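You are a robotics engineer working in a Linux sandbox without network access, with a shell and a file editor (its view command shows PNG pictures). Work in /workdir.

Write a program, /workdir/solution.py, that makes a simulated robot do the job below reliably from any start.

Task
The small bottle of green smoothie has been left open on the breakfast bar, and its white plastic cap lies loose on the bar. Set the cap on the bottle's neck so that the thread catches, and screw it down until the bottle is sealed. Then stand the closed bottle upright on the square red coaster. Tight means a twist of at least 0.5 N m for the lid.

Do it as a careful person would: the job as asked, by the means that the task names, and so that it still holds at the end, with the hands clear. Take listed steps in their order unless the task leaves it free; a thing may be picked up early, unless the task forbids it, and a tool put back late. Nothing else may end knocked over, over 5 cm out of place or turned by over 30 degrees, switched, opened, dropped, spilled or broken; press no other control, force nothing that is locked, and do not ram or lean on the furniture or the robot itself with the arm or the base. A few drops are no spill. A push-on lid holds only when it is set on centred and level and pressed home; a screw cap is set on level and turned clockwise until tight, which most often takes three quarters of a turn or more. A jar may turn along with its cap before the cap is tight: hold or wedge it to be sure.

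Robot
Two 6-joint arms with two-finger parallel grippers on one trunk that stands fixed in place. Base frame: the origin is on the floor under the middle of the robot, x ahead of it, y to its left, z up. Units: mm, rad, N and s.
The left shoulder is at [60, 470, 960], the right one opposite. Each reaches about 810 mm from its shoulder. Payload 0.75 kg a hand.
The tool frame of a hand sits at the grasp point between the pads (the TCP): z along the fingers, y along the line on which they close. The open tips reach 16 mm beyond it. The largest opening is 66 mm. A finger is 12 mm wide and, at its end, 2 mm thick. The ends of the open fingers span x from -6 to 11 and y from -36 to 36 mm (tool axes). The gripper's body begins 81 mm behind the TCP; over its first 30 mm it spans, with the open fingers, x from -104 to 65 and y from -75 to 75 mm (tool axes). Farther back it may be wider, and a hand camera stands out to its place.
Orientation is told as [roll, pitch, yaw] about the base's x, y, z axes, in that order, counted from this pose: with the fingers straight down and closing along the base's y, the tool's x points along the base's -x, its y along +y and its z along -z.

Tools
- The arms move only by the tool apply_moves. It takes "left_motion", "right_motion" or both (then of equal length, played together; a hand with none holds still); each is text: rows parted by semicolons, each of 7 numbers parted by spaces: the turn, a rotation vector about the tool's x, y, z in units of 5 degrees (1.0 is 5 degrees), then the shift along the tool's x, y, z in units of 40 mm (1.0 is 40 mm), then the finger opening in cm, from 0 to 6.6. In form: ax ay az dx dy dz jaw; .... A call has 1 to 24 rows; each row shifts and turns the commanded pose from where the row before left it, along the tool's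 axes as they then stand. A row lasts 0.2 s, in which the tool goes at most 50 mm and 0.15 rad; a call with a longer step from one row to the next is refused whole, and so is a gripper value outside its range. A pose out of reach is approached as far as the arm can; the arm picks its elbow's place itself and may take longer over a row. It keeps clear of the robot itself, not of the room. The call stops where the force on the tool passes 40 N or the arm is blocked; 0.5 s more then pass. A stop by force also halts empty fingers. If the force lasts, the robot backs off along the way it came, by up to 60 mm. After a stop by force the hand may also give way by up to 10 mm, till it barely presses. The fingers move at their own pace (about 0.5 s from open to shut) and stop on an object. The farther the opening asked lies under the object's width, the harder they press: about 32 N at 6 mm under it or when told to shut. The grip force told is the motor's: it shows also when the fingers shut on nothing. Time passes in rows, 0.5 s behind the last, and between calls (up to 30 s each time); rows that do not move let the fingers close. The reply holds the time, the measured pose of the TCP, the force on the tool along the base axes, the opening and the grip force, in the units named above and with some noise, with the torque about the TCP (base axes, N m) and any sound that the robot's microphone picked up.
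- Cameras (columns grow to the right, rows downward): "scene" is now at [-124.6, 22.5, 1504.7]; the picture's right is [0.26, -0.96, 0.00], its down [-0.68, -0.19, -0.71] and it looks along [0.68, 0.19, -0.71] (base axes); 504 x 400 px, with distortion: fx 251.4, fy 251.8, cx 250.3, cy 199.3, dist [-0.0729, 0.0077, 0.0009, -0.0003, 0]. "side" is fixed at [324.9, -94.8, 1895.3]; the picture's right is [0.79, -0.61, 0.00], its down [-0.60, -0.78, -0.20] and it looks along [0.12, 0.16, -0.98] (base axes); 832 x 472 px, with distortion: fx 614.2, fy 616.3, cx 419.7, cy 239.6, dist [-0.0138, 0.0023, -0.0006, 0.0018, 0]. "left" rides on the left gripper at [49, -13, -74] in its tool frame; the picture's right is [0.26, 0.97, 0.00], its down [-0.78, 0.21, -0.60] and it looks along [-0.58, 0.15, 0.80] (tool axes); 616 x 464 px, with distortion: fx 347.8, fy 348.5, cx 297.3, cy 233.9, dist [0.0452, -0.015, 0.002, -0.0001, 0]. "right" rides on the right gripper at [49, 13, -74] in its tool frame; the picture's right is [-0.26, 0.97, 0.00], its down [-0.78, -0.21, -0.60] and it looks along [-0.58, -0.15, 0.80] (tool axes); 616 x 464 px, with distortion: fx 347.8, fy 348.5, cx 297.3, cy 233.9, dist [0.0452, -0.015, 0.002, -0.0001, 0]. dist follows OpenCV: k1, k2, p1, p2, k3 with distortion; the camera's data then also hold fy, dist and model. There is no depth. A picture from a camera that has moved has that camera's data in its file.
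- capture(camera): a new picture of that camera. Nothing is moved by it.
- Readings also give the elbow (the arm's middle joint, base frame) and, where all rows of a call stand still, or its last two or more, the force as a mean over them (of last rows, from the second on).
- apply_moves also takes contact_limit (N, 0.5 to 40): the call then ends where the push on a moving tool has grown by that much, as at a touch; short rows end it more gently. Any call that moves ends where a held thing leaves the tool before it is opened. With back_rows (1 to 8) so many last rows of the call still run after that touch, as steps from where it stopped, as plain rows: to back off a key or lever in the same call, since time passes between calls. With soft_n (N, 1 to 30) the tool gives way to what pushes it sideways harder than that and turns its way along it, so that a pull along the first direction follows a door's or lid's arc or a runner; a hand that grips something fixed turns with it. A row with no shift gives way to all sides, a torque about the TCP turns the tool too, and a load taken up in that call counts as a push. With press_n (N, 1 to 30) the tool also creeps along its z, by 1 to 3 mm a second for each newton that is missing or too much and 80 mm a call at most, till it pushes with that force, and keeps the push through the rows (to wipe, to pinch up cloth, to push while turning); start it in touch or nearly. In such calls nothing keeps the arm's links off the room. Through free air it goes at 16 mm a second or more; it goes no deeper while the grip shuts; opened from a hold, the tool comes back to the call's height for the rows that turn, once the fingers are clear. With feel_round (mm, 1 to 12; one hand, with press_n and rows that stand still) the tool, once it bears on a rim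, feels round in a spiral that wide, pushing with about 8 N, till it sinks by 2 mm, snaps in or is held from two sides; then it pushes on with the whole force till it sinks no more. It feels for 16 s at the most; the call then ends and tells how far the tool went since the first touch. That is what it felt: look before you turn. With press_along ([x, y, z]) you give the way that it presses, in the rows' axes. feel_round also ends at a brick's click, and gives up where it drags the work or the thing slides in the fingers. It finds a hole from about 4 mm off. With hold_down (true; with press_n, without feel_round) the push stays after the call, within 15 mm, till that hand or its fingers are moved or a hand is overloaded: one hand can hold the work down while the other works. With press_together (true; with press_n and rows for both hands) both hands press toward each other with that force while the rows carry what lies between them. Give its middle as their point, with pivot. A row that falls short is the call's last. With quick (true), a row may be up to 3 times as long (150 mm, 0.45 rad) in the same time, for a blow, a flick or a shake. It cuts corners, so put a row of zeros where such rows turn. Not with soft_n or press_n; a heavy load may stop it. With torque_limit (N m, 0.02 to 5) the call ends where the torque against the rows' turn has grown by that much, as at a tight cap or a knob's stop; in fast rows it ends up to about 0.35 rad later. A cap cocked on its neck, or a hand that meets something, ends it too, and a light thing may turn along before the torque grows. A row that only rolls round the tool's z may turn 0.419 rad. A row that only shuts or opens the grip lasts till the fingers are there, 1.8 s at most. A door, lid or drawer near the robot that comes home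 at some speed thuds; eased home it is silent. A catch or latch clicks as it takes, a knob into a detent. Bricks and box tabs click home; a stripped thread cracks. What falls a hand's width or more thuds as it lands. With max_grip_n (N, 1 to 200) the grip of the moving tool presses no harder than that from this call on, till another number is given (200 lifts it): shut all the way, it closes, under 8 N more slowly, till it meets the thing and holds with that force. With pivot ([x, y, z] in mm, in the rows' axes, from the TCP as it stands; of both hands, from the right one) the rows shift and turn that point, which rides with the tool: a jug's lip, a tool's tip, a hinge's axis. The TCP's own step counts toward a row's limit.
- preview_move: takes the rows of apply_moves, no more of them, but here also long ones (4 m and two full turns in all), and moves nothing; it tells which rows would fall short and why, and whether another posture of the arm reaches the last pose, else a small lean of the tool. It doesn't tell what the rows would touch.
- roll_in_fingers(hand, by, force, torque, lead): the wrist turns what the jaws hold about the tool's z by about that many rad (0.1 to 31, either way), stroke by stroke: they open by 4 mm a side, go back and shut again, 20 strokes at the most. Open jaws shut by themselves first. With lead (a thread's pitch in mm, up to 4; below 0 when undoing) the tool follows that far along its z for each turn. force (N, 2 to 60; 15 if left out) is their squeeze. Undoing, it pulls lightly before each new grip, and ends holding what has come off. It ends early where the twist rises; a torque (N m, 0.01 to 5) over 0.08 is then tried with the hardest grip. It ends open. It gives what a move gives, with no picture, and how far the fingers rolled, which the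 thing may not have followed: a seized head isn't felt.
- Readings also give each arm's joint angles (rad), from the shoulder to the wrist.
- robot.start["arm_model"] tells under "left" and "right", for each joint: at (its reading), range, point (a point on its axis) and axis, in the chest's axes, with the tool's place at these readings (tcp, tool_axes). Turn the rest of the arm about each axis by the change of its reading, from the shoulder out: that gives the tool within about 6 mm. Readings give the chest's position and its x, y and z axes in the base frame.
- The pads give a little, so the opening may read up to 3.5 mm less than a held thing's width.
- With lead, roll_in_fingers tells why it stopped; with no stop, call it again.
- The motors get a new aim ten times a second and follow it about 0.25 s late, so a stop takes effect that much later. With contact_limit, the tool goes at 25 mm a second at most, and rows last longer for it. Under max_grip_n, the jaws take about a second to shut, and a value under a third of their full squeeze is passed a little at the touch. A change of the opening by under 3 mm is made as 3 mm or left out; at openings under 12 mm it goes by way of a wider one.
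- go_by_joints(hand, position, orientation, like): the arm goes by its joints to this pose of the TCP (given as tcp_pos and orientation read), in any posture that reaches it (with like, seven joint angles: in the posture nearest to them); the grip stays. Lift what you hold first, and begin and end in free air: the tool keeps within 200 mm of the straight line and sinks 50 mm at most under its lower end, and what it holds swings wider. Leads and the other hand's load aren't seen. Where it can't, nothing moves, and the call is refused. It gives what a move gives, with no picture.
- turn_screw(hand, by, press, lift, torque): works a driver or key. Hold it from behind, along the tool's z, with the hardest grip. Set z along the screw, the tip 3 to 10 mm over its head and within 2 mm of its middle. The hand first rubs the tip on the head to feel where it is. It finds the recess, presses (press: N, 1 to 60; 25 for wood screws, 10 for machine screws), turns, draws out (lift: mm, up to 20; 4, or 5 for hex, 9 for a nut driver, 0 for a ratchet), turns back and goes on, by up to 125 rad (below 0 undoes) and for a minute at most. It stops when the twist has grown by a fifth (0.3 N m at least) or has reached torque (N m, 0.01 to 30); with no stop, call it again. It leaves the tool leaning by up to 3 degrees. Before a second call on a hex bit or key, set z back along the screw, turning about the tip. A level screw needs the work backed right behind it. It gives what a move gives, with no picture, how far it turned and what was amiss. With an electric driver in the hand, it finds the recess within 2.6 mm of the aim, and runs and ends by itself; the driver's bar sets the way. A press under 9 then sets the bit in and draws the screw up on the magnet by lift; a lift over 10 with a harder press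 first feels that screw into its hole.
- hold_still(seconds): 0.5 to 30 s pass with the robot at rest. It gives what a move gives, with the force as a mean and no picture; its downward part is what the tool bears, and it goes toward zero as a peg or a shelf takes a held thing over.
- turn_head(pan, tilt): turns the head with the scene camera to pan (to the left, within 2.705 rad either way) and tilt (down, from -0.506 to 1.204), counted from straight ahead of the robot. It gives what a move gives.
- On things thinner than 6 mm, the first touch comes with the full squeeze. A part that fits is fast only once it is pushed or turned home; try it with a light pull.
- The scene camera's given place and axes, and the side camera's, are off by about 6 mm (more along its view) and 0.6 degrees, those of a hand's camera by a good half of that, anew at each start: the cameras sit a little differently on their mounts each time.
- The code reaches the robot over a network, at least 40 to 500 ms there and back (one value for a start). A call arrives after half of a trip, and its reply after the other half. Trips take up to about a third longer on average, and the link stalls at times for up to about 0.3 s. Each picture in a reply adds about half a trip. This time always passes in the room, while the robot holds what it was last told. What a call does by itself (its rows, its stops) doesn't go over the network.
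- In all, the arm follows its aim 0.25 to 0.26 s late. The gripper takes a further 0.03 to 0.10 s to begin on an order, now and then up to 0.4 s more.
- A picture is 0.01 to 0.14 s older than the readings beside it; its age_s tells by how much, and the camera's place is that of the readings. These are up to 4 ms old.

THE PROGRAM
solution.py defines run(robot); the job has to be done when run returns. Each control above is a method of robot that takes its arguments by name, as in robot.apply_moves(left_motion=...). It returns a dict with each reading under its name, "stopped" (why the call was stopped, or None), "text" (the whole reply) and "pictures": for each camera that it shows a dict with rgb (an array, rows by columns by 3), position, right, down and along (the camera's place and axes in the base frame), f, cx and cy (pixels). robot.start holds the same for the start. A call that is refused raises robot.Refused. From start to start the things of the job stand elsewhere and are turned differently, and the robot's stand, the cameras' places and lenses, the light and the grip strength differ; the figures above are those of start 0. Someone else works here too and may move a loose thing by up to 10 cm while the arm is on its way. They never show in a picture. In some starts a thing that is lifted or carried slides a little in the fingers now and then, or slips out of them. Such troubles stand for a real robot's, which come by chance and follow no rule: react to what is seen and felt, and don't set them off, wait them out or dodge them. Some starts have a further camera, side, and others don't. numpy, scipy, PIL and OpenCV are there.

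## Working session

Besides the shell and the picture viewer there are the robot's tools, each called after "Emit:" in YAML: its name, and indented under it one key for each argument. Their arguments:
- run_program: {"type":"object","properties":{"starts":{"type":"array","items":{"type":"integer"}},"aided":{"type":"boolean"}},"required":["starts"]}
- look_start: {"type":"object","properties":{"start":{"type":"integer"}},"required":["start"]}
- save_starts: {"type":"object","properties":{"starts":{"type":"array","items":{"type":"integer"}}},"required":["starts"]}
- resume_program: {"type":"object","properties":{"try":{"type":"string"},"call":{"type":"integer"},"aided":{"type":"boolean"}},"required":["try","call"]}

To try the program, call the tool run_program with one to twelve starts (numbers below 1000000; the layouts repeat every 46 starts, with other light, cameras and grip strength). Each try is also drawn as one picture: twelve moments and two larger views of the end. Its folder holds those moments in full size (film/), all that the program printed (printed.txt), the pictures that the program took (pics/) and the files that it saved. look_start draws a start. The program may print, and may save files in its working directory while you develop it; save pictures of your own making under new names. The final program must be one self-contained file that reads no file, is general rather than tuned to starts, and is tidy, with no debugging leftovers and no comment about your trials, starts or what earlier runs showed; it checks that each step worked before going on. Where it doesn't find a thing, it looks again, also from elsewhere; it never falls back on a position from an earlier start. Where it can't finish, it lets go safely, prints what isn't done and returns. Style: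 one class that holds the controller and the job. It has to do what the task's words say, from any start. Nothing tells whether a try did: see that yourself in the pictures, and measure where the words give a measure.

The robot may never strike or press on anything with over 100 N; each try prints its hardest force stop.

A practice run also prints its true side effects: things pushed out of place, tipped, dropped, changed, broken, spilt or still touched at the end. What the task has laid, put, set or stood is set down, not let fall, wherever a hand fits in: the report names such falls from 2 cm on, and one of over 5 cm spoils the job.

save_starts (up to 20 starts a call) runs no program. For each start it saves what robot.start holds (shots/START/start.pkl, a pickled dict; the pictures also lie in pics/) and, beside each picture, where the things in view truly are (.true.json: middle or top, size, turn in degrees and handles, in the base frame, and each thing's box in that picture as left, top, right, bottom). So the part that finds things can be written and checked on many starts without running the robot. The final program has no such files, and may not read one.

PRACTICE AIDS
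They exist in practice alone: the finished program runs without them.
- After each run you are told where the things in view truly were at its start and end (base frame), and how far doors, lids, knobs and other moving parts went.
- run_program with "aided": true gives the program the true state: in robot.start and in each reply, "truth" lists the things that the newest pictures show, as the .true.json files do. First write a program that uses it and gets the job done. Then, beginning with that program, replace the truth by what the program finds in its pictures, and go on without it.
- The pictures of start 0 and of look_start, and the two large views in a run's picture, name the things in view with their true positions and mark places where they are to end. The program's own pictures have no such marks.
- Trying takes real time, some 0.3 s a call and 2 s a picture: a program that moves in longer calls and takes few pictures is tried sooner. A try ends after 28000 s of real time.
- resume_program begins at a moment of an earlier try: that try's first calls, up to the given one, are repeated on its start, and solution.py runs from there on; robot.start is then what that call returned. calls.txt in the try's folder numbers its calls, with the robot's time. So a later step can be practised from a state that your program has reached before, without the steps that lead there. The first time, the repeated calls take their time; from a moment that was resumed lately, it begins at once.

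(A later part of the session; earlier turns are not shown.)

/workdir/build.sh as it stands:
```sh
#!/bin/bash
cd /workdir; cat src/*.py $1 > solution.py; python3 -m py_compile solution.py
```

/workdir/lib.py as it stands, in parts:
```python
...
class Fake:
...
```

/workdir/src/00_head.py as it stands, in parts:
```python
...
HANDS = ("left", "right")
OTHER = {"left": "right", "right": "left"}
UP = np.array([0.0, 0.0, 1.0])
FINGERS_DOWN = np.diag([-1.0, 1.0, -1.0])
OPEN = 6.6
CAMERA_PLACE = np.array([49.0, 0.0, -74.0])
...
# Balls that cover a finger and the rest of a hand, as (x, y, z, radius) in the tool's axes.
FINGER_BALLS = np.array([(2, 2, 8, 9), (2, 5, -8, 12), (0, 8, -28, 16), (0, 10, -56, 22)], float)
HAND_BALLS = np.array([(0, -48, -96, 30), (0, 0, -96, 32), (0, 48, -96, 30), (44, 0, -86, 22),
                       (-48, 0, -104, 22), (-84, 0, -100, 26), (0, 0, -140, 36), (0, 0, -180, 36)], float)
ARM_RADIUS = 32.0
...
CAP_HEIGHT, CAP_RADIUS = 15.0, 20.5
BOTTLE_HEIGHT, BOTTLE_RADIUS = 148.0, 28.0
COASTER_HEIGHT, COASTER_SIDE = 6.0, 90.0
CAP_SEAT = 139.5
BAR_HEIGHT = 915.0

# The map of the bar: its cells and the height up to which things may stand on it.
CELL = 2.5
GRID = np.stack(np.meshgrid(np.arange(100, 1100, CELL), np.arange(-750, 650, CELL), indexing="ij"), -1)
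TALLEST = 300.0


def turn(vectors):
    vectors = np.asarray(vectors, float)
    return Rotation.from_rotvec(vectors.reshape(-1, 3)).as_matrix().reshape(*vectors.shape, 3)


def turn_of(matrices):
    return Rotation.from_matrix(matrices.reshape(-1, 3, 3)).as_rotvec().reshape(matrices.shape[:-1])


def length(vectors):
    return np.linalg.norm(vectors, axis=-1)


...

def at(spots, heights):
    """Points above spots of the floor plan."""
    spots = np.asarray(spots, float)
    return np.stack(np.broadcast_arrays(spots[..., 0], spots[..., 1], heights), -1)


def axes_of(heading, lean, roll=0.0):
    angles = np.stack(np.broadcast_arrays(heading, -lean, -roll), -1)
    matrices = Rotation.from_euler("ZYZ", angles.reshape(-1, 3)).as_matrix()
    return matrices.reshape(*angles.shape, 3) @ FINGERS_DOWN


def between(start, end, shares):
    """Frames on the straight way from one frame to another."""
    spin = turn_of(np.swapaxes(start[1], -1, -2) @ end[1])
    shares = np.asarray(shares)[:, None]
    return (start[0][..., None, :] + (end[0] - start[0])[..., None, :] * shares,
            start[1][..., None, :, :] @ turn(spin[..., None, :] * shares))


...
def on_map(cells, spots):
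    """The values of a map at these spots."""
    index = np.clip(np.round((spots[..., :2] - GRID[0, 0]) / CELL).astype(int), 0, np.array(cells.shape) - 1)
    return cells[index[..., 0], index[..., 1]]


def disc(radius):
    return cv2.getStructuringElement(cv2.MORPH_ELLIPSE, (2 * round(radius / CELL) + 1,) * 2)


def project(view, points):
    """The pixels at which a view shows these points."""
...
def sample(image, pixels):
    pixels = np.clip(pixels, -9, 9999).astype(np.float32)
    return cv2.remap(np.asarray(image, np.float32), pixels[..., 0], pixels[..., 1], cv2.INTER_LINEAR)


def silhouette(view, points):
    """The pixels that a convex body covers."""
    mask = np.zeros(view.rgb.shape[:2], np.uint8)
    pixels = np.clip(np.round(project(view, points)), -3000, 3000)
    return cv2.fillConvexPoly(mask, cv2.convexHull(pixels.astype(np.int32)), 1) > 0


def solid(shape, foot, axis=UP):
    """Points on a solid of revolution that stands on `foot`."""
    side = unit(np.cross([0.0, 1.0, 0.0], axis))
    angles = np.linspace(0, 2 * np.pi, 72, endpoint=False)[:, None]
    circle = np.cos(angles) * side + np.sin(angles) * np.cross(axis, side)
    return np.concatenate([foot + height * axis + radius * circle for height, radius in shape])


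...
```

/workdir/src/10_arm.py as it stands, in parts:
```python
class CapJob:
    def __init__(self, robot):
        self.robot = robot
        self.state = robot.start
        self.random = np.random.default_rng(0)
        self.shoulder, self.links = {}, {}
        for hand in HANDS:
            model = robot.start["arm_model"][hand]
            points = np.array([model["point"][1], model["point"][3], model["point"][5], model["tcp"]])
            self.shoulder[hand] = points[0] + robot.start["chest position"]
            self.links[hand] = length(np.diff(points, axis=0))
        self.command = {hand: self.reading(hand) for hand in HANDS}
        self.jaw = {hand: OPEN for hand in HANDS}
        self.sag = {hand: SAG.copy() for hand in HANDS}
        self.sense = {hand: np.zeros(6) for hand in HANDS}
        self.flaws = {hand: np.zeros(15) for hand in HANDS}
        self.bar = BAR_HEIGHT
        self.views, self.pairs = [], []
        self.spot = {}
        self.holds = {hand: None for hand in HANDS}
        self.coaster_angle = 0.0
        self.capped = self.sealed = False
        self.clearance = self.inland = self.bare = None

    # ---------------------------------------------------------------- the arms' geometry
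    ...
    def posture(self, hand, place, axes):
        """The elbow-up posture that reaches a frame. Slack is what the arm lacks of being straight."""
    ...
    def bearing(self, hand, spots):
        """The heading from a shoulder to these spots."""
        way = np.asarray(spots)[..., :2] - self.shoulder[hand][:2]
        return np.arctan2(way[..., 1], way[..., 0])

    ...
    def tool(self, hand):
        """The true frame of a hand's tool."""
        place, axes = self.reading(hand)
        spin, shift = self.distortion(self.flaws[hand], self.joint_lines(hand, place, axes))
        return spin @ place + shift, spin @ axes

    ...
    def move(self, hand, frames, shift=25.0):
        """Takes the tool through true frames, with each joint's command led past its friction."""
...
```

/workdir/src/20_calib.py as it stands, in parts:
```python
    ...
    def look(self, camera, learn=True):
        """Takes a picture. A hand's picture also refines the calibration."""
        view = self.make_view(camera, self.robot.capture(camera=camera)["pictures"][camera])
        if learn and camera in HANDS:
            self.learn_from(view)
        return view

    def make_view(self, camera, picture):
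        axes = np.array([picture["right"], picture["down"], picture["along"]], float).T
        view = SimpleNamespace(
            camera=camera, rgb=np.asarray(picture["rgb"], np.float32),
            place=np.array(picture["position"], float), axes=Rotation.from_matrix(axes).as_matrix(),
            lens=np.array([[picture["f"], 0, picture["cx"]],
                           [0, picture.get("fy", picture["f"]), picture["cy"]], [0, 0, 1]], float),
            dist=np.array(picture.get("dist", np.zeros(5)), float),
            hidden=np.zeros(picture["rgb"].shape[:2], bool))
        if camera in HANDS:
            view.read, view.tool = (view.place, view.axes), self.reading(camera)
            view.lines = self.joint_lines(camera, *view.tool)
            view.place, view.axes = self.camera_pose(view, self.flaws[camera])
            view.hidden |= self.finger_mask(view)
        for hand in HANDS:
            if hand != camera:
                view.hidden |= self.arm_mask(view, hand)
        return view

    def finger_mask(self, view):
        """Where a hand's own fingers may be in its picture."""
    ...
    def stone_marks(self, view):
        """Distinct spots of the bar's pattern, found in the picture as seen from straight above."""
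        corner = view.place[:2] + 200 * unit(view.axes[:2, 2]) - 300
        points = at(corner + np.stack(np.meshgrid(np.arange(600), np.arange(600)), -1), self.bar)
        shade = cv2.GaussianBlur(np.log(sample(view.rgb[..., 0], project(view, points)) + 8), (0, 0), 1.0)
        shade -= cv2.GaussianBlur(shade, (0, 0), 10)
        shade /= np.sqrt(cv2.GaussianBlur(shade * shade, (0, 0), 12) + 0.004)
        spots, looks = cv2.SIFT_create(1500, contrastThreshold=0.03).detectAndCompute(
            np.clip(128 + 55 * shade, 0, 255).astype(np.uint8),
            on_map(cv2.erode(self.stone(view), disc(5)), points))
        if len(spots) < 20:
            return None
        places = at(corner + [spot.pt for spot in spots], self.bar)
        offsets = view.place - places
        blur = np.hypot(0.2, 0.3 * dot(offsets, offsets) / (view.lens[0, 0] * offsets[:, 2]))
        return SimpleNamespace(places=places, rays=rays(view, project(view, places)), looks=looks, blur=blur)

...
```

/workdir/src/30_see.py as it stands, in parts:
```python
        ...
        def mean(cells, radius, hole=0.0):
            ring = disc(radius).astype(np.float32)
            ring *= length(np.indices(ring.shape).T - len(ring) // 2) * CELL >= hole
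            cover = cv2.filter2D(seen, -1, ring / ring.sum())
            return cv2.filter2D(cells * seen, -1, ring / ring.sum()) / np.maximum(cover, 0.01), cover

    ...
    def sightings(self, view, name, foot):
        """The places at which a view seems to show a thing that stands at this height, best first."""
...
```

View /workdir/tmp/m.png

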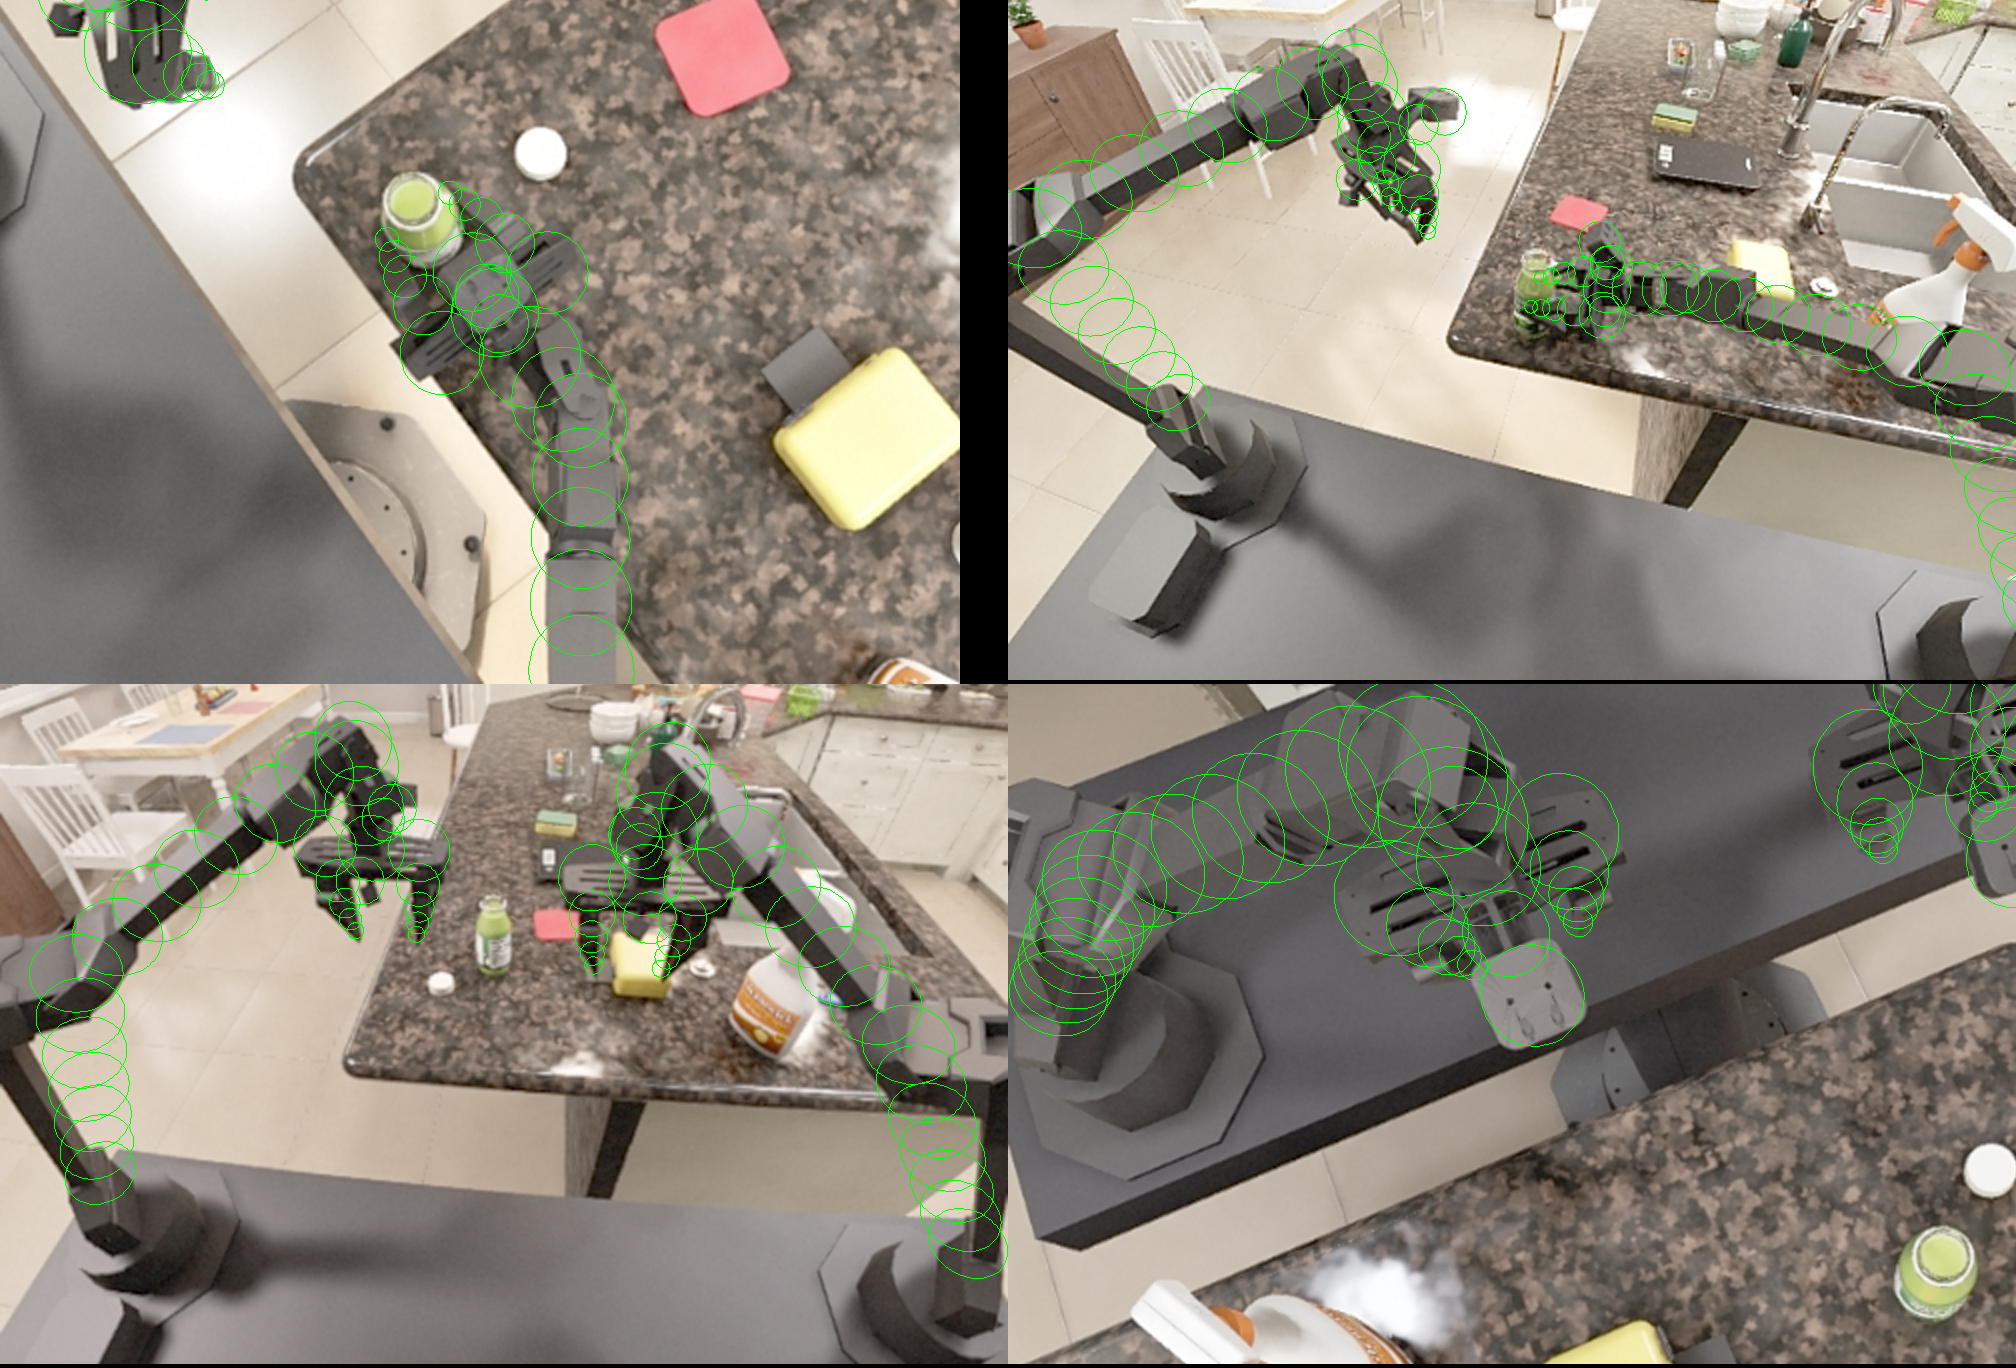

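```bash
cd /workdir; python3 - <<'E'
import re
s=open('src/00_head.py').read()
s=s.replace("(0, 10, -56, 22)], float)","(0, 16, -60, 25)], float)")
s=s.replace('''# The map of the bar:''','''BULK = {"cap": (CAP_RADIUS, CAP_HEIGHT), "bottle": (BOTTLE_RADIUS, CAP_SEAT + CAP_HEIGHT)}

# How the bottle is held from the side, and where the fingers pinch the cap (tool axes).
SIDE_LEAN, SIDE_HEIGHT, LIFT = np.radians(78), 68.0, 18.0
PINCH = np.array([1.0, 0.0, 10.0])
LOAD_BALLS = {None: np.zeros((0, 4)), "cap": np.array([[*PINCH, 22.0]]),
              "bottle": np.array([(-rise * np.sin(SIDE_LEAN), 0, -rise * np.cos(SIDE_LEAN), BOTTLE_RADIUS)
                                  for rise in (-75, -30, 15, 60)])}
HEADINGS = np.radians(np.arange(-180, 180, 7.5))
STROKE = np.radians(90)

# The map of the bar:''')
s=s.replace("TALLEST = 300.0\n","TALLEST = 300.0\nVOXEL = 10.0\n")
s=s.replace('''def at(spots''','''def least(values, axis=0):
    """Nearly the minimum, but the other small values still count."""
    return -3 * np.logaddexp.reduce(np.asarray(values) / -3, axis=axis)


def at(spots''')
s=s.replace("(15.0, 20.5\nBULK","(15.0, 20.5\nBULK").replace("BAR_HEIGHT = 915.0\n\nBULK","BAR_HEIGHT = 915.0\nBULK")
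open('src/00_head.py','w').write(s)
s=open('src/10_arm.py').read()
s=s.replace('''        self.spot = {}
        self.holds = {hand: None for hand in HANDS}
        self.coaster_angle = 0.0
        self.capped = self.sealed = False
        self.clearance = self.inland = self.bare = None
''','''        self.scene_shift = np.zeros(3)
        self.spots = {}
        self.load = {hand: None for hand in HANDS}
        self.holder = None
        self.capped = self.sealed = False
        self.scene = self.clearance = self.bare = None
''')
open('src/10_arm.py','w').write(s)
s=open('src/20_calib.py').read()
s=s.replace('''            view.hidden |= self.finger_mask(view)
''','''            view.hidden |= self.finger_mask(view)
        else:
            view.place += self.scene_shift
''')
s=s.replace("on_map(cv2.erode(self.stone(view), disc(5)), points))","on_map(cv2.erode(self.stone(view), disc(5)), points))")
open('src/20_calib.py','w').write(s)
E
cat >> src/30_see.py <<'E'
    def find(self, view, name, foot=None, near=None, within=130.0):
        """The spot at which a view plainly shows a thing, or None."""
        foot = self.foot(name) if foot is None else foot
        for sight in self.sightings(view, name, foot):
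            if near is not None and length(sight.spot - near) > within:
                continue
            if name == "cap" and foot == self.bar and "bottle" in self.spots:
                covered = silhouette(view, self.bulk("bottle"))
                if sample(covered, project(view, at([[sight.spot]], foot + CAP_HEIGHT))) > 0.5:
                    continue
            contrast, share = {"cap": (0.42, 0.6), "bottle": (0.5, 0.35), "coaster": (0.6, 0.4)}[name]
            if sight.contrast > contrast and sight.share > share:
                return sight.spot
        return None

    def foot(self, name):
        """The height at which a thing stands."""
        if name == "bottle" and "bottle" in self.spots and "coaster" in self.spots:
            return self.bar + COASTER_HEIGHT * (length(self.spots["bottle"] - self.spots["coaster"]) < 45)
        return self.bar

    def bulk(self, name):
        """Points on a cylinder round a thing."""
        radius, height = {**BULK, "coaster": (64.0, COASTER_HEIGHT)}[name]
        return solid([(0.0, radius + 4), (height + 4, radius + 4)], at(self.spots[name], self.bar))

E
cat > src/40_plan.py <<'E'
    # ---------------------------------------------------------------- the room round the arms

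    def map_bar(self):
        """Maps what stands on the bar: a place is free if some picture shows stone behind it."""
        scene = self.scene
        stone = self.stone(scene)
        count, labels, stats, _ = cv2.connectedComponentsWithStats(cv2.morphologyEx(stone, cv2.MORPH_OPEN, disc(35)))
        large = np.flatnonzero(stats[:, cv2.CC_STAT_AREA] * CELL ** 2 > 20000)[1:]
        if len(large) == 0:
            raise RuntimeError("the bar isn't seen")
        top = np.zeros_like(stone)
        cv2.fillConvexPoly(top, cv2.convexHull(cv2.findNonZero(np.isin(labels, large).astype(np.uint8))), 1)
        top &= self.shadow(scene, top, -35.0)
        known = np.any([silhouette(scene, self.bulk(name)) for name in self.spots] + [scene.hidden & False], axis=0)
        stone |= (sample(known, project(scene, at(GRID, self.bar))) > 0.5) | (cv2.erode(top, disc(15)) == 0)
        heights = np.where(top, TALLEST, 0.0)
        for view, free in [(scene, stone)] + [(view, self.stone(view)) for view in self.views[:8]]:
            free = cv2.erode(cv2.morphologyEx(free, cv2.MORPH_CLOSE, disc(4)), disc(5))
            for level in np.arange(0, min(TALLEST, view.place[2] - self.bar - 40), VOXEL):
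                heights[(self.shadow(view, free, level) > 0) & (heights > level)] = level
        heights = cv2.morphologyEx(heights, cv2.MORPH_OPEN, disc(6))
        self.bare = CELL * ndimage.distance_transform_edt((heights == 0) & (top > 0))
        stride = round(VOXEL / CELL)
        columns = ndimage.maximum_filter(heights, stride)[::stride, ::stride, None]
        free = (np.arange(0, TALLEST + 150, VOXEL) > columns) | (columns == 0)
        self.clearance = VOXEL * ndimage.distance_transform_edt(free)
        self.heights = heights  # DEBUG

    def shadow(self, view, cells, level):
        """For each cell, what a map holds where the camera looks through it at this level over the bar."""
        scale = (view.place[2] - self.bar) / (view.place[2] - self.bar - level)
        row, column = (view.place[:2] - GRID[0, 0]) / CELL * (1 - scale)
        return cv2.warpAffine(cells, np.array([[scale, 0, column], [0, scale, row]]), cells.shape[::-1],
                              flags=cv2.WARP_INVERSE_MAP | cv2.INTER_NEAREST)

    def balls(self, hand, place, axes):
        """Centres and radii of balls that cover an arm. The fingers and their load come first."""
        arm = self.posture(hand, place, axes)
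        finger = FINGER_BALLS + [0, 5 * OPEN, 0, 0]
        balls = np.r_[finger, finger * [1, -1, 1, 1], LOAD_BALLS[self.load[hand]], HAND_BALLS]
        centres = [place[..., None, :] + balls[:, :3] @ np.swapaxes(axes, -1, -2)]
        for start, end in ((arm.wrist, arm.elbow), (arm.elbow, self.shoulder[hand])):
            centres.append(start[..., None, :] + (end - start)[..., None, :] * np.linspace(0, 0.85, 7)[:, None])
        return np.concatenate(centres, axis=-2), np.r_[balls[:, 3], np.full(14, ARM_RADIUS)]

    def gap(self, hand, points, spots, other=None):
        """How far points lie from the clutter, from things at these spots and from the other arm."""
        index = np.moveaxis((points - [*GRID[0, 0], self.bar]) / VOXEL, -1, 0)
        gap = ndimage.map_coordinates(self.clearance, index, order=1, mode="nearest")
        for name in spots.keys() & BULK.keys():
            radius, height = BULK[name]
            gap = np.minimum(gap, np.hypot(np.maximum(length(points[..., :2] - spots[name]) - radius, 0),
                                           np.maximum(points[..., 2] - self.bar - height, 0)))
        centres, radii = self.balls(OTHER[hand], *(other or self.tool(OTHER[hand])))
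        return np.minimum(gap, (cdist(points.reshape(-1, 3), centres) - radii).min(axis=1).reshape(gap.shape))

    def room(self, hand, frame, touch=None, spots=None, other=None):
        """How many mm a frame has to spare from the joints' limits and from all that the arm mustn't meet.

        The fingers may come near the thing named by `touch`, and near the bar then. `spots` and `other`
        suppose other places for the things and another frame for the other hand.
        """
        spots = self.spots if spots is None else spots
        frame = np.broadcast_arrays(frame[0], frame[1][..., 0])[0], frame[1]
        arm = self.posture(hand, *frame)
        centres, radii = self.balls(hand, *frame)
        tips = 2 * len(FINGER_BALLS) + len(LOAD_BALLS[self.load[hand]])
        untouched = {name: spot for name, spot in spots.items() if name != touch}
        gaps = np.concatenate([self.gap(hand, centres[..., :tips, :], untouched, other),
                               self.gap(hand, centres[..., tips:, :], spots, other)], -1) - radii
        heights = (centres[..., 2] - self.bar - radii)[..., tips if touch else 0:]
        return least([gaps.min(axis=-1) - 8, 2 * heights.min(axis=-1) - 12, arm.slack - 28,
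                      150 * (arm.bend - 0.27), 150 * (2.12 - arm.bend),
                      150 * (2.85 - np.abs(arm.twist)), 150 * (2.9 - np.abs(arm.roll))])

    def route(self, hand, places, axes, touch):
        """The best way from the first frame to the second, by way of the others, and the room that it lacks."""
        first, second = np.triu_indices(len(places), 1)
        ways = between((places[first], axes[first]), (places[second], axes[second]),
                       np.linspace(0, 1, 40 if len(places) == 2 else 18))
        wanted = 20.0
        for end in (0, 1):
            there = self.room(hand, (places[end], axes[end]), touch)
            wanted = np.minimum(wanted, there - 2 + 0.1 * length(ways[0] - places[end]))
        arm = self.posture(hand, *ways)
        flips = np.abs(np.diff([arm.twist, arm.roll])).max(axis=(0, 2)) > 1
        lacks, costs = np.zeros((2, len(places), len(places)))
        lacks[first, second] = np.maximum(wanted - self.room(hand, ways, touch), 0).max(axis=1) + 100 * flips
        spins = length(turn_of(axes[first] @ np.swapaxes(axes[second], -1, -2)))
        costs[first, second] = 40 + length(places[first] - places[second]) + 100 * spins
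        before = dijkstra(costs + 20 * lacks + 5 * lacks ** 2, directed=False, indices=0, return_predecessors=True)[1]
        stops = [1]
        while stops[0] != 0:
            stops.insert(0, before[stops[0]])
        return [(places[stop], axes[stop]) for stop in stops[1:]], (lacks + lacks.T)[stops[:-1], stops[1:]].max()

    def way(self, hand, goal):
        """Frames that lead to a goal clear of everything. A carried bottle stays upright and low over the bar."""
        start = self.tool(hand)
        touch = "bottle" if self.load[hand] == "bottle" else None
        ends = np.array([start[0], goal[0]]), np.array([start[1], goal[1]])
        best = self.route(hand, *ends, touch)
        for scatter in (50, 90, 130):
            if best[1] < 3:
                break
            places, axes = between(start, goal, self.random.uniform(0, 1, 600))
            if touch:
                places += at(self.random.normal(0, scatter, (600, 2)), 0)
                axes = turn(self.random.normal(0, 0.4, (600, 1)) * UP) @ axes
                rooms = np.minimum(self.room(hand, (places, axes), touch), on_map(self.bare, places) - 25)
            else:
                places += self.random.normal([0, 0, scatter / 2], scatter, (600, 3))
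                axes = turn(self.random.normal(0, scatter / 250, (600, 3))) @ axes
                rooms = self.room(hand, (places, axes))
            vias = np.argsort(-np.minimum(rooms, 24), kind="stable")[:28]
            best = min(best, self.route(hand, np.r_[ends[0], places[vias]], np.r_[ends[1], axes[vias]], touch),
                       key=lambda route: route[1])
        self.lack = best[1]  # DEBUG
        if best[1] > 22:
            raise RuntimeError(f"the {hand} hand finds no free way")
        return best[0]

    def travel(self, hand, goal):
        self.move(hand, self.way(hand, goal), 30.0)

    # ---------------------------------------------------------------- choosing hands, spots and frames

    def rest(self, hand):
        """A frame beside the arm's base, out of the way and out of the head's view."""
        return self.shoulder[hand] + [160, 70 * np.sign(self.shoulder[hand][1]), 200], FINGERS_DOWN

    def vantage(self, hand, target, name=None, lean=0.3, swing=0.0, roll=0.0):
        """A frame above the things from which a hand's camera sees a point, near these wishes."""
        swings, leans = self.random.normal(0, 0.4, 2000), self.random.uniform(0, 1.1, 2000)
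        ahead, distances = self.random.uniform(0.3, 0.8, 2000), self.random.uniform(170, 520, (2000, 1))
        axes = axes_of(self.bearing(hand, target) + swing + swings, leans, roll)
        sights = distances * (axes[..., 2] * np.cos(ahead)[:, None] - axes[..., 0] * np.sin(ahead)[:, None])
        places = target - sights - axes @ CAMERA_PLACE
        others = {other: spot for other, spot in self.spots.items() if other != name}
        clear = self.gap(hand, target - sights[:, None] * np.linspace(0.25, 0.9, 8)[:, None], others).min(axis=1)
        rooms = least([self.room(hand, (places, axes)), places[:, 2] - self.bar - 165, np.full(2000, 24)])
        best = np.argmax(rooms + 0.5 * np.minimum(clear, 25) - 0.04 * distances[:, 0]
                         - 12 * np.abs(leans - lean) - 8 * np.abs(swings))
        if rooms[best] < 0:
            raise RuntimeError(f"the {hand} hand finds no place to look from")
        return places[best], axes[best]

    @staticmethod
    def side_frame(spot, foot, heading, back=0.0, lean=SIDE_LEAN):
        """The frame that holds the bottle from the side, or stands back from it."""
        way = np.stack([np.cos(heading), np.sin(heading)], -1)
        return at(spot - back * way, foot + SIDE_HEIGHT), axes_of(heading, lean)

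    @staticmethod
    def cap_frame(spot, foot, heading, lean):
        """The frame that pinches the cap, with the fingertips just over its lower rim."""
        axes = axes_of(heading, lean)
        return at(spot, foot + 3.5 + 6 * np.cos(lean) + 7 * np.sin(lean)) - axes @ PINCH, axes

    def side_room(self, hand, spot):
        """For each heading, the room that a hand has to come up to the bottle at a spot and lift it."""
        return least([self.room(hand, self.side_frame(spot, self.bar + rise, HEADINGS, back), "bottle",
                                {**self.spots, "bottle": spot}, self.rest(OTHER[hand]))
                      for back, rise in ((0, 0), (0, LIFT), (40, 0), (80, 0))])

    def carry_plan(self, hand, spot):
        """The best headings for a hand to take the bottle and to stand it at a spot."""
        sides = [np.sign(self.posture(hand, *self.side_frame(place, self.bar, HEADINGS)).twist)
                 for place in (self.spots["bottle"], spot)]
        take, put = self.side_room(hand, self.spots["bottle"]), self.side_room(hand, spot)
        if self.holder == hand:
            fingers = self.tool(hand)[1][:, 2]
            take = np.where(np.abs(HEADINGS - np.arctan2(fingers[1], fingers[0])) < 0.07, 30, -999)
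        rooms = least(np.broadcast_arrays(take[:, None], put, 30)) - 999 * (sides[0][:, None] != sides[1])
        first, second = np.unravel_index(np.argmax(rooms - np.abs(HEADINGS[:, None] - HEADINGS)), rooms.shape)
        return SimpleNamespace(room=rooms[first, second], hand=hand, take=HEADINGS[first], put=HEADINGS[second])

    def cap_plan(self, hand, spot):
        """The best lean and headings for a hand to take the cap and to set it on a bottle at a spot."""
        leans = np.radians(np.arange(0, 51, 5))[:, None]
        spots = {**self.spots, "bottle": spot}
        rooms = []
        for name, foot in (("cap", self.bar), ("bottle", self.bar + CAP_SEAT)):
            frames = [self.cap_frame(spots[name], foot + rise, HEADINGS, leans) for rise in (0, 40)]
            room = least([self.room(hand, frame, name, spots, self.rest(OTHER[hand])) for frame in frames])
            rooms.append(least([room, 0 * room + 30]) - 5 * np.abs(HEADINGS - self.bearing(hand, spots[name])))
        by_lean = least([room.max(axis=1) for room in rooms]) - 15 * np.abs(leans[:, 0] - 0.3)
        best = np.argmax(by_lean)
        return SimpleNamespace(room=by_lean[best], hand=hand, lean=leans[best, 0],
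                               take=HEADINGS[np.argmax(rooms[0][best])], put=HEADINGS[np.argmax(rooms[1][best])])

    def turn_plan(self, hand, spot):
        """The best headings for one hand's strokes on the cap and for the other hand's hold."""
        best = SimpleNamespace(room=-999)
        frames = [self.cap_frame(spot, self.bar + CAP_SEAT + rise, HEADINGS, 0.0) for rise in (0, 24)]
        if self.posture(hand, *frames[0]).slack.max() < 30:
            return best
        holds = self.side_room(OTHER[hand], spot)
        for index in np.argsort(-holds)[:6:2]:
            hold = self.side_frame(spot, self.bar, HEADINGS[index])
            rooms = least([self.room(hand, frame, "bottle", {**self.spots, "bottle": spot}, hold) for frame in frames])
            rooms = ndimage.minimum_filter1d(rooms, round(STROKE / np.diff(HEADINGS)[0]) + 1, mode="wrap")
            room = least([rooms.max(), holds[index], 30])
            if room > best.room:
                best = SimpleNamespace(room=room, hand=hand, hold=HEADINGS[index],
                                       start=HEADINGS[np.argmax(rooms)] + STROKE / 2)
        return best

    @staticmethod
    def best_plan(planner, spot):
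        return max((planner(hand, spot) for hand in HANDS), key=lambda plan: plan.room)

    def work_spot(self):
        """Where the bottle should stand for what is to be done next, or None if it stands well."""
        here = self.spots["bottle"]
        planners = [self.turn_plan] if self.capped else [self.turn_plan, self.cap_plan]
        if all(self.best_plan(planner, here).room > 0 for planner in planners):
            return None
        spots = GRID[::6, ::6].reshape(-1, 2)
        spots = spots[(on_map(self.bare, spots) > 42) & (length(spots - self.spots["coaster"]) > 105)]
        spots = spots[length(spots - self.spots.get("cap", np.inf)) > 85]
        reach = np.min([length(spots - self.shoulder[hand][:2]) for hand in HANDS], axis=0)
        both = np.max([length(spots - self.shoulder[hand][:2]) for hand in HANDS], axis=0) < 740
        choices = [(spots[both & (reach < 480)], planners)]
        if not self.capped:
            choices.append((spots[both & (reach < 620)], [self.cap_plan]))
        for spots, planners in choices:
            if planners == [self.cap_plan] and self.best_plan(self.cap_plan, here).room > 0:
                return None
            best, best_room = None, 0.0
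            for spot in self.random.permutation(spots)[:80]:
                rooms = [on_map(self.bare, spot) - 32]
                for planner in [*planners, self.carry_plan]:
                    if least(rooms) > best_room:
                        rooms.append(self.best_plan(planner, spot).room)
                if least(rooms) > best_room:
                    best, best_room = spot, least(rooms)
            if best is not None:
                return best
        raise RuntimeError("there is no spot at which the hands can work on the bottle")

E
cat > src/50_job.py <<'E'
    # ---------------------------------------------------------------- looking round

    def make_way(self):
        """Draws the hands back from the bar and aside, and turns the head to the bar."""
        for hand in HANDS:
            place, axes = self.tool(hand)
            rest = self.rest(hand)
            self.move(hand, [(np.r_[rest[0][0], place[1:]], axes), rest], 30.0)
        self.state = self.robot.turn_head(pan=0.0, tilt=0.75)

    def park(self, hand):
        if length(self.tool(hand)[0] - self.rest(hand)[0]) > 40:
            self.travel(hand, self.rest(hand))

    def note_things(self, view):
        """Notes the things that a view shows and that aren't found yet."""
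        for name in ("coaster", "bottle", "cap"):
            if name not in self.spots and not (name == "cap" and self.capped):
                spot = self.find(view, name)
                if spot is not None:
                    self.spots[name] = spot
            if name == "bottle" and name in self.spots and not self.capped:
                seat = self.foot("bottle") + CAP_SEAT
                self.capped = self.find(view, "cap", seat, self.spots["bottle"], 15.0) is not None

    def survey(self):
        """Finds the things anew, with the head and, if need be, with the hands."""
        for hand in HANDS:
            self.park(hand)
        self.scene = self.look("scene")
        self.spots, self.capped = {}, False
        self.note_things(self.scene)
        self.map_bar()
        if not self.views:
            self.calibrate()

    def calibrate(self):
        """Lets each hand look at the bar in several postures, and moves the head's view into their frame."""
        middle = np.mean([*self.spots.values(), [480.0, 0.0]], axis=0)
        for hand in HANDS:
            side = np.sign(self.shoulder[hand][1])
            for lean, swing, roll in ((0.1, 0, 0), (0.2, 0, 0.6), (0.2, 0, -0.6), (0.7, 0.5 * side, 0)):
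                self.travel(hand, self.vantage(hand, at(middle, self.bar), None, lean, swing, roll))
                self.look(hand)
            self.park(hand)
        shifts = [spot - self.spots[name] for view in self.views for name in self.spots
                  for spot in [self.find(view, name, near=self.spots[name], within=35.0)] if spot is not None]
        if shifts:
            self.scene_shift += at(np.median(shifts, axis=0), 0.0)
        self.survey()
E
cat > dev.py <<'E'


import pickle,time
np.set_printoptions(precision=1,suppress=True,linewidth=190)
def map_picture(j):
    im=cv2.applyColorMap((255*np.sqrt(j.heights/300)).astype(np.uint8),cv2.COLORMAP_JET); im[j.heights==0]=0
    flat=sample(j.scene.rgb,project(j.scene,at(GRID,j.bar)))[...,::-1].astype(np.uint8)
    im=np.where(j.heights[...,None]>0,im//2+flat//2,flat); im[(j.bare>40)&(j.bare<44)]=(0,255,0); im[(j.bare>0)&(j.bare<3)]=(255,255,255)
    im=np.ascontiguousarray(im)
    for n,p in j.spots.items(): cv2.circle(im,tuple(((p-GRID[0,0])/CELL)[::-1].astype(int)),4,(255,0,255),-1)
    return np.ascontiguousarray(im[::-1,::-1])
class Dev(CapJob):
    def __init__(s,robot): s.log=[]; s.nd=0; s.depth=0; super().__init__(robot)
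    def make_view(s,camera,picture):
        s.log.append(dict(cam=camera,pic=picture,read={k:v for k,v in s.state.items() if k not in('pictures','text')},load=dict(s.load)))
        return super().make_view(camera,picture)
    def save(s):
        pickle.dump((s.robot.start,s.log),open('log.pkl','wb')); pickle.dump((s.flaws,s.bar,s.command,s.jaw),open('cal.pkl','wb'))
    def rep(s,h,tag=''):
        p,R=s.tool(h); st=s.state
        print('%5.1f'%st['time_s'],tag,h,p,'F',st[h+'_contact_force'],'M',st[h+'_moment'],'open',st[h+'_opening'],st[h+'_gripper_force'],st['stopped'] or '')
    def travel(s,h,goal):
        super().travel(h,goal); s.rep(h,'travel lack %.0f err %s'%(s.lack,s.tool(h)[0]-goal[0]))
    def map_bar(s):
        super().map_bar(); s.nd+=1; cv2.imwrite('d%02d_map.png'%s.nd,map_picture(s)); print('spots',s.spots,'capped',s.capped,'shift',s.scene_shift,'bar %.1f'%s.bar)
E
cat > exp.py <<'E'
def run(robot):
    j=Dev(robot)
    try:
        j.make_way(); j.survey()
        for h in HANDS: print(h,np.degrees(j.flaws[h][:6]),j.flaws[h][6:12],np.degrees(j.flaws[h][12:]))
    finally: j.save()
E
cat dev.py exp.py > tmp/x.py; ./build.sh tmp/x.py
cat > fake.py <<'E'
# kinematic stand-in for the robot, to catch code errors offline
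from lib import *
exec(open('/workdir/dev.py').read())
class Sim:
    Refused=ValueError
    def __init__(s,start,pics): s.start=start; s.st=dict(start); s.pics=pics; s.calls=0
    def apply_moves(s,**k):
        s.calls+=1
        for h in HANDS:
            if h+'_motion' in k:
                p=np.array(s.st[h+'_tcp_pos'],float); R=Rotation.from_euler('xyz',s.st[h+'_orientation']).as_matrix()@FINGERS_DOWN
                for row in k[h+'_motion'].split(';'):
                    r=np.array(row.split(),float); p=p+R@r[3:6]*40; R=R@turn(r[:3]*np.radians(5))
                s.st={**s.st,h+'_tcp_pos':p,h+'_orientation':Rotation.from_matrix(R@FINGERS_DOWN).as_euler('xyz')}
        return s.st
    def turn_head(s,**k): return s.st
    def capture(s,camera): return {'pictures':{camera:s.pics[camera]}}
E
cat > t7.py <<'E'
from fake import *
import os; os.chdir('tmp')
F=Fake(9); j=Dev(Sim(F.start,F.start['pictures'])); j.learn_from=lambda v:None; j.views=[]
t=time.time(); j.make_way(); 
j.scene=j.look('scene'); j.note_things(j.scene); j.map_bar(); print(time.time()-t)
j.survey=lambda:None; j.calibrate(); print(time.time()-t)
w=j.work_spot(); print(w,time.time()-t)
for p in (j.carry_plan,j.cap_plan,j.turn_plan): print(j.best_plan(p,w))
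E
python3 t7.py
```

```text
spots {'coaster': array([582. ,  40.2]), 'bottle': array([ 459.5, -126.4]), 'cap': array([424.3,  57.4])} capped False shift [0. 0. 0.] bar 915.0
1.3876240253448486
  0.0 travel lack 0 err [-1.  -1.7  3.7] left [ 331.2  166.1 1128.3] F [-0.2, 0.0, 0.1] M [0.0, 0.07, 0.01] open 65.9 0.1 
  0.0 travel lack 0 err [2.3 0.4 1.7] left [ 410.1  108.4 1113. ] F [-0.2, 0.0, 0.1] M [0.0, 0.07, 0.01] open 65.9 0.1 
  0.0 travel lack 0 err [-2.5 -0.  -4.8] left [ 357.7   67.7 1103. ] F [-0.2, 0.0, 0.1] M [0.0, 0.07, 0.01] open 65.9 0.1 
  0.0 travel lack 0 err [-2.9  5.  14.4] left [ 327.5   75.2 1127.6] F [-0.2, 0.0, 0.1] M [0.0, 0.07, 0.01] open 65.9 0.1 
  0.0 travel lack 0 err [ 3.8  2.6 -0.6] left [ 223.8  542.5 1159.4] F [-0.2, 0.0, 0.1] M [0.0, 0.07, 0.01] open 65.9 0.1 
  0.0 travel lack 0 err [ 3.2  3.9 -6. ] right [ 349.1 -152.2 1103.9] F [0.9, -0.5, 0.2] M [0.02, 0.04, -0.03] open 65.9 0.1 
  0.0 travel lack 0 err [ 1.5  2.2 -1.7] right [ 273.1  -81.8 1114.9] F [0.9, -0.5, 0.2] M [0.02, 0.04, -0.03] open 65.9 0.1 
  0.0 travel lack 0 err [ 2.1 -0.8 -0.5] right [ 362.4 -119.  1127.9] F [0.9, -0.5, 0.2] M [0.02, 0.04, -0.03] open 65.9 0.1 
  0.0 travel lack 0 err [-1.7 -2.4 -5.4] right [ 245.1  -57.1 1105. ] F [0.9, -0.5, 0.2] M [0.02, 0.04, -0.03] open 65.9 0.1 
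  0.0 travel lack 0 err [ 0.3 -0.8  2.8] right [ 220.3 -540.9 1162.8] F [0.9, -0.5, 0.2] M [0.02, 0.04, -0.03] open 65.9 0.1 
1.9715685844421387
[295. 120.] 5.951811075210571
namespace(room=np.float64(1.1417116215536693), hand='left', take=np.float64(-1.5707963267948966), put=np.float64(-1.5707963267948966))
namespace(room=np.float64(25.52392316923783), hand='left', lean=np.float64(0.2617993877991494), take=np.float64(-0.9162978572970231), put=np.float64(-0.9162978572970231))
namespace(room=np.float64(11.19139528849499), hand='left', hold=np.float64(0.2617993877991494), start=np.float64(1.0471975511965976))
```

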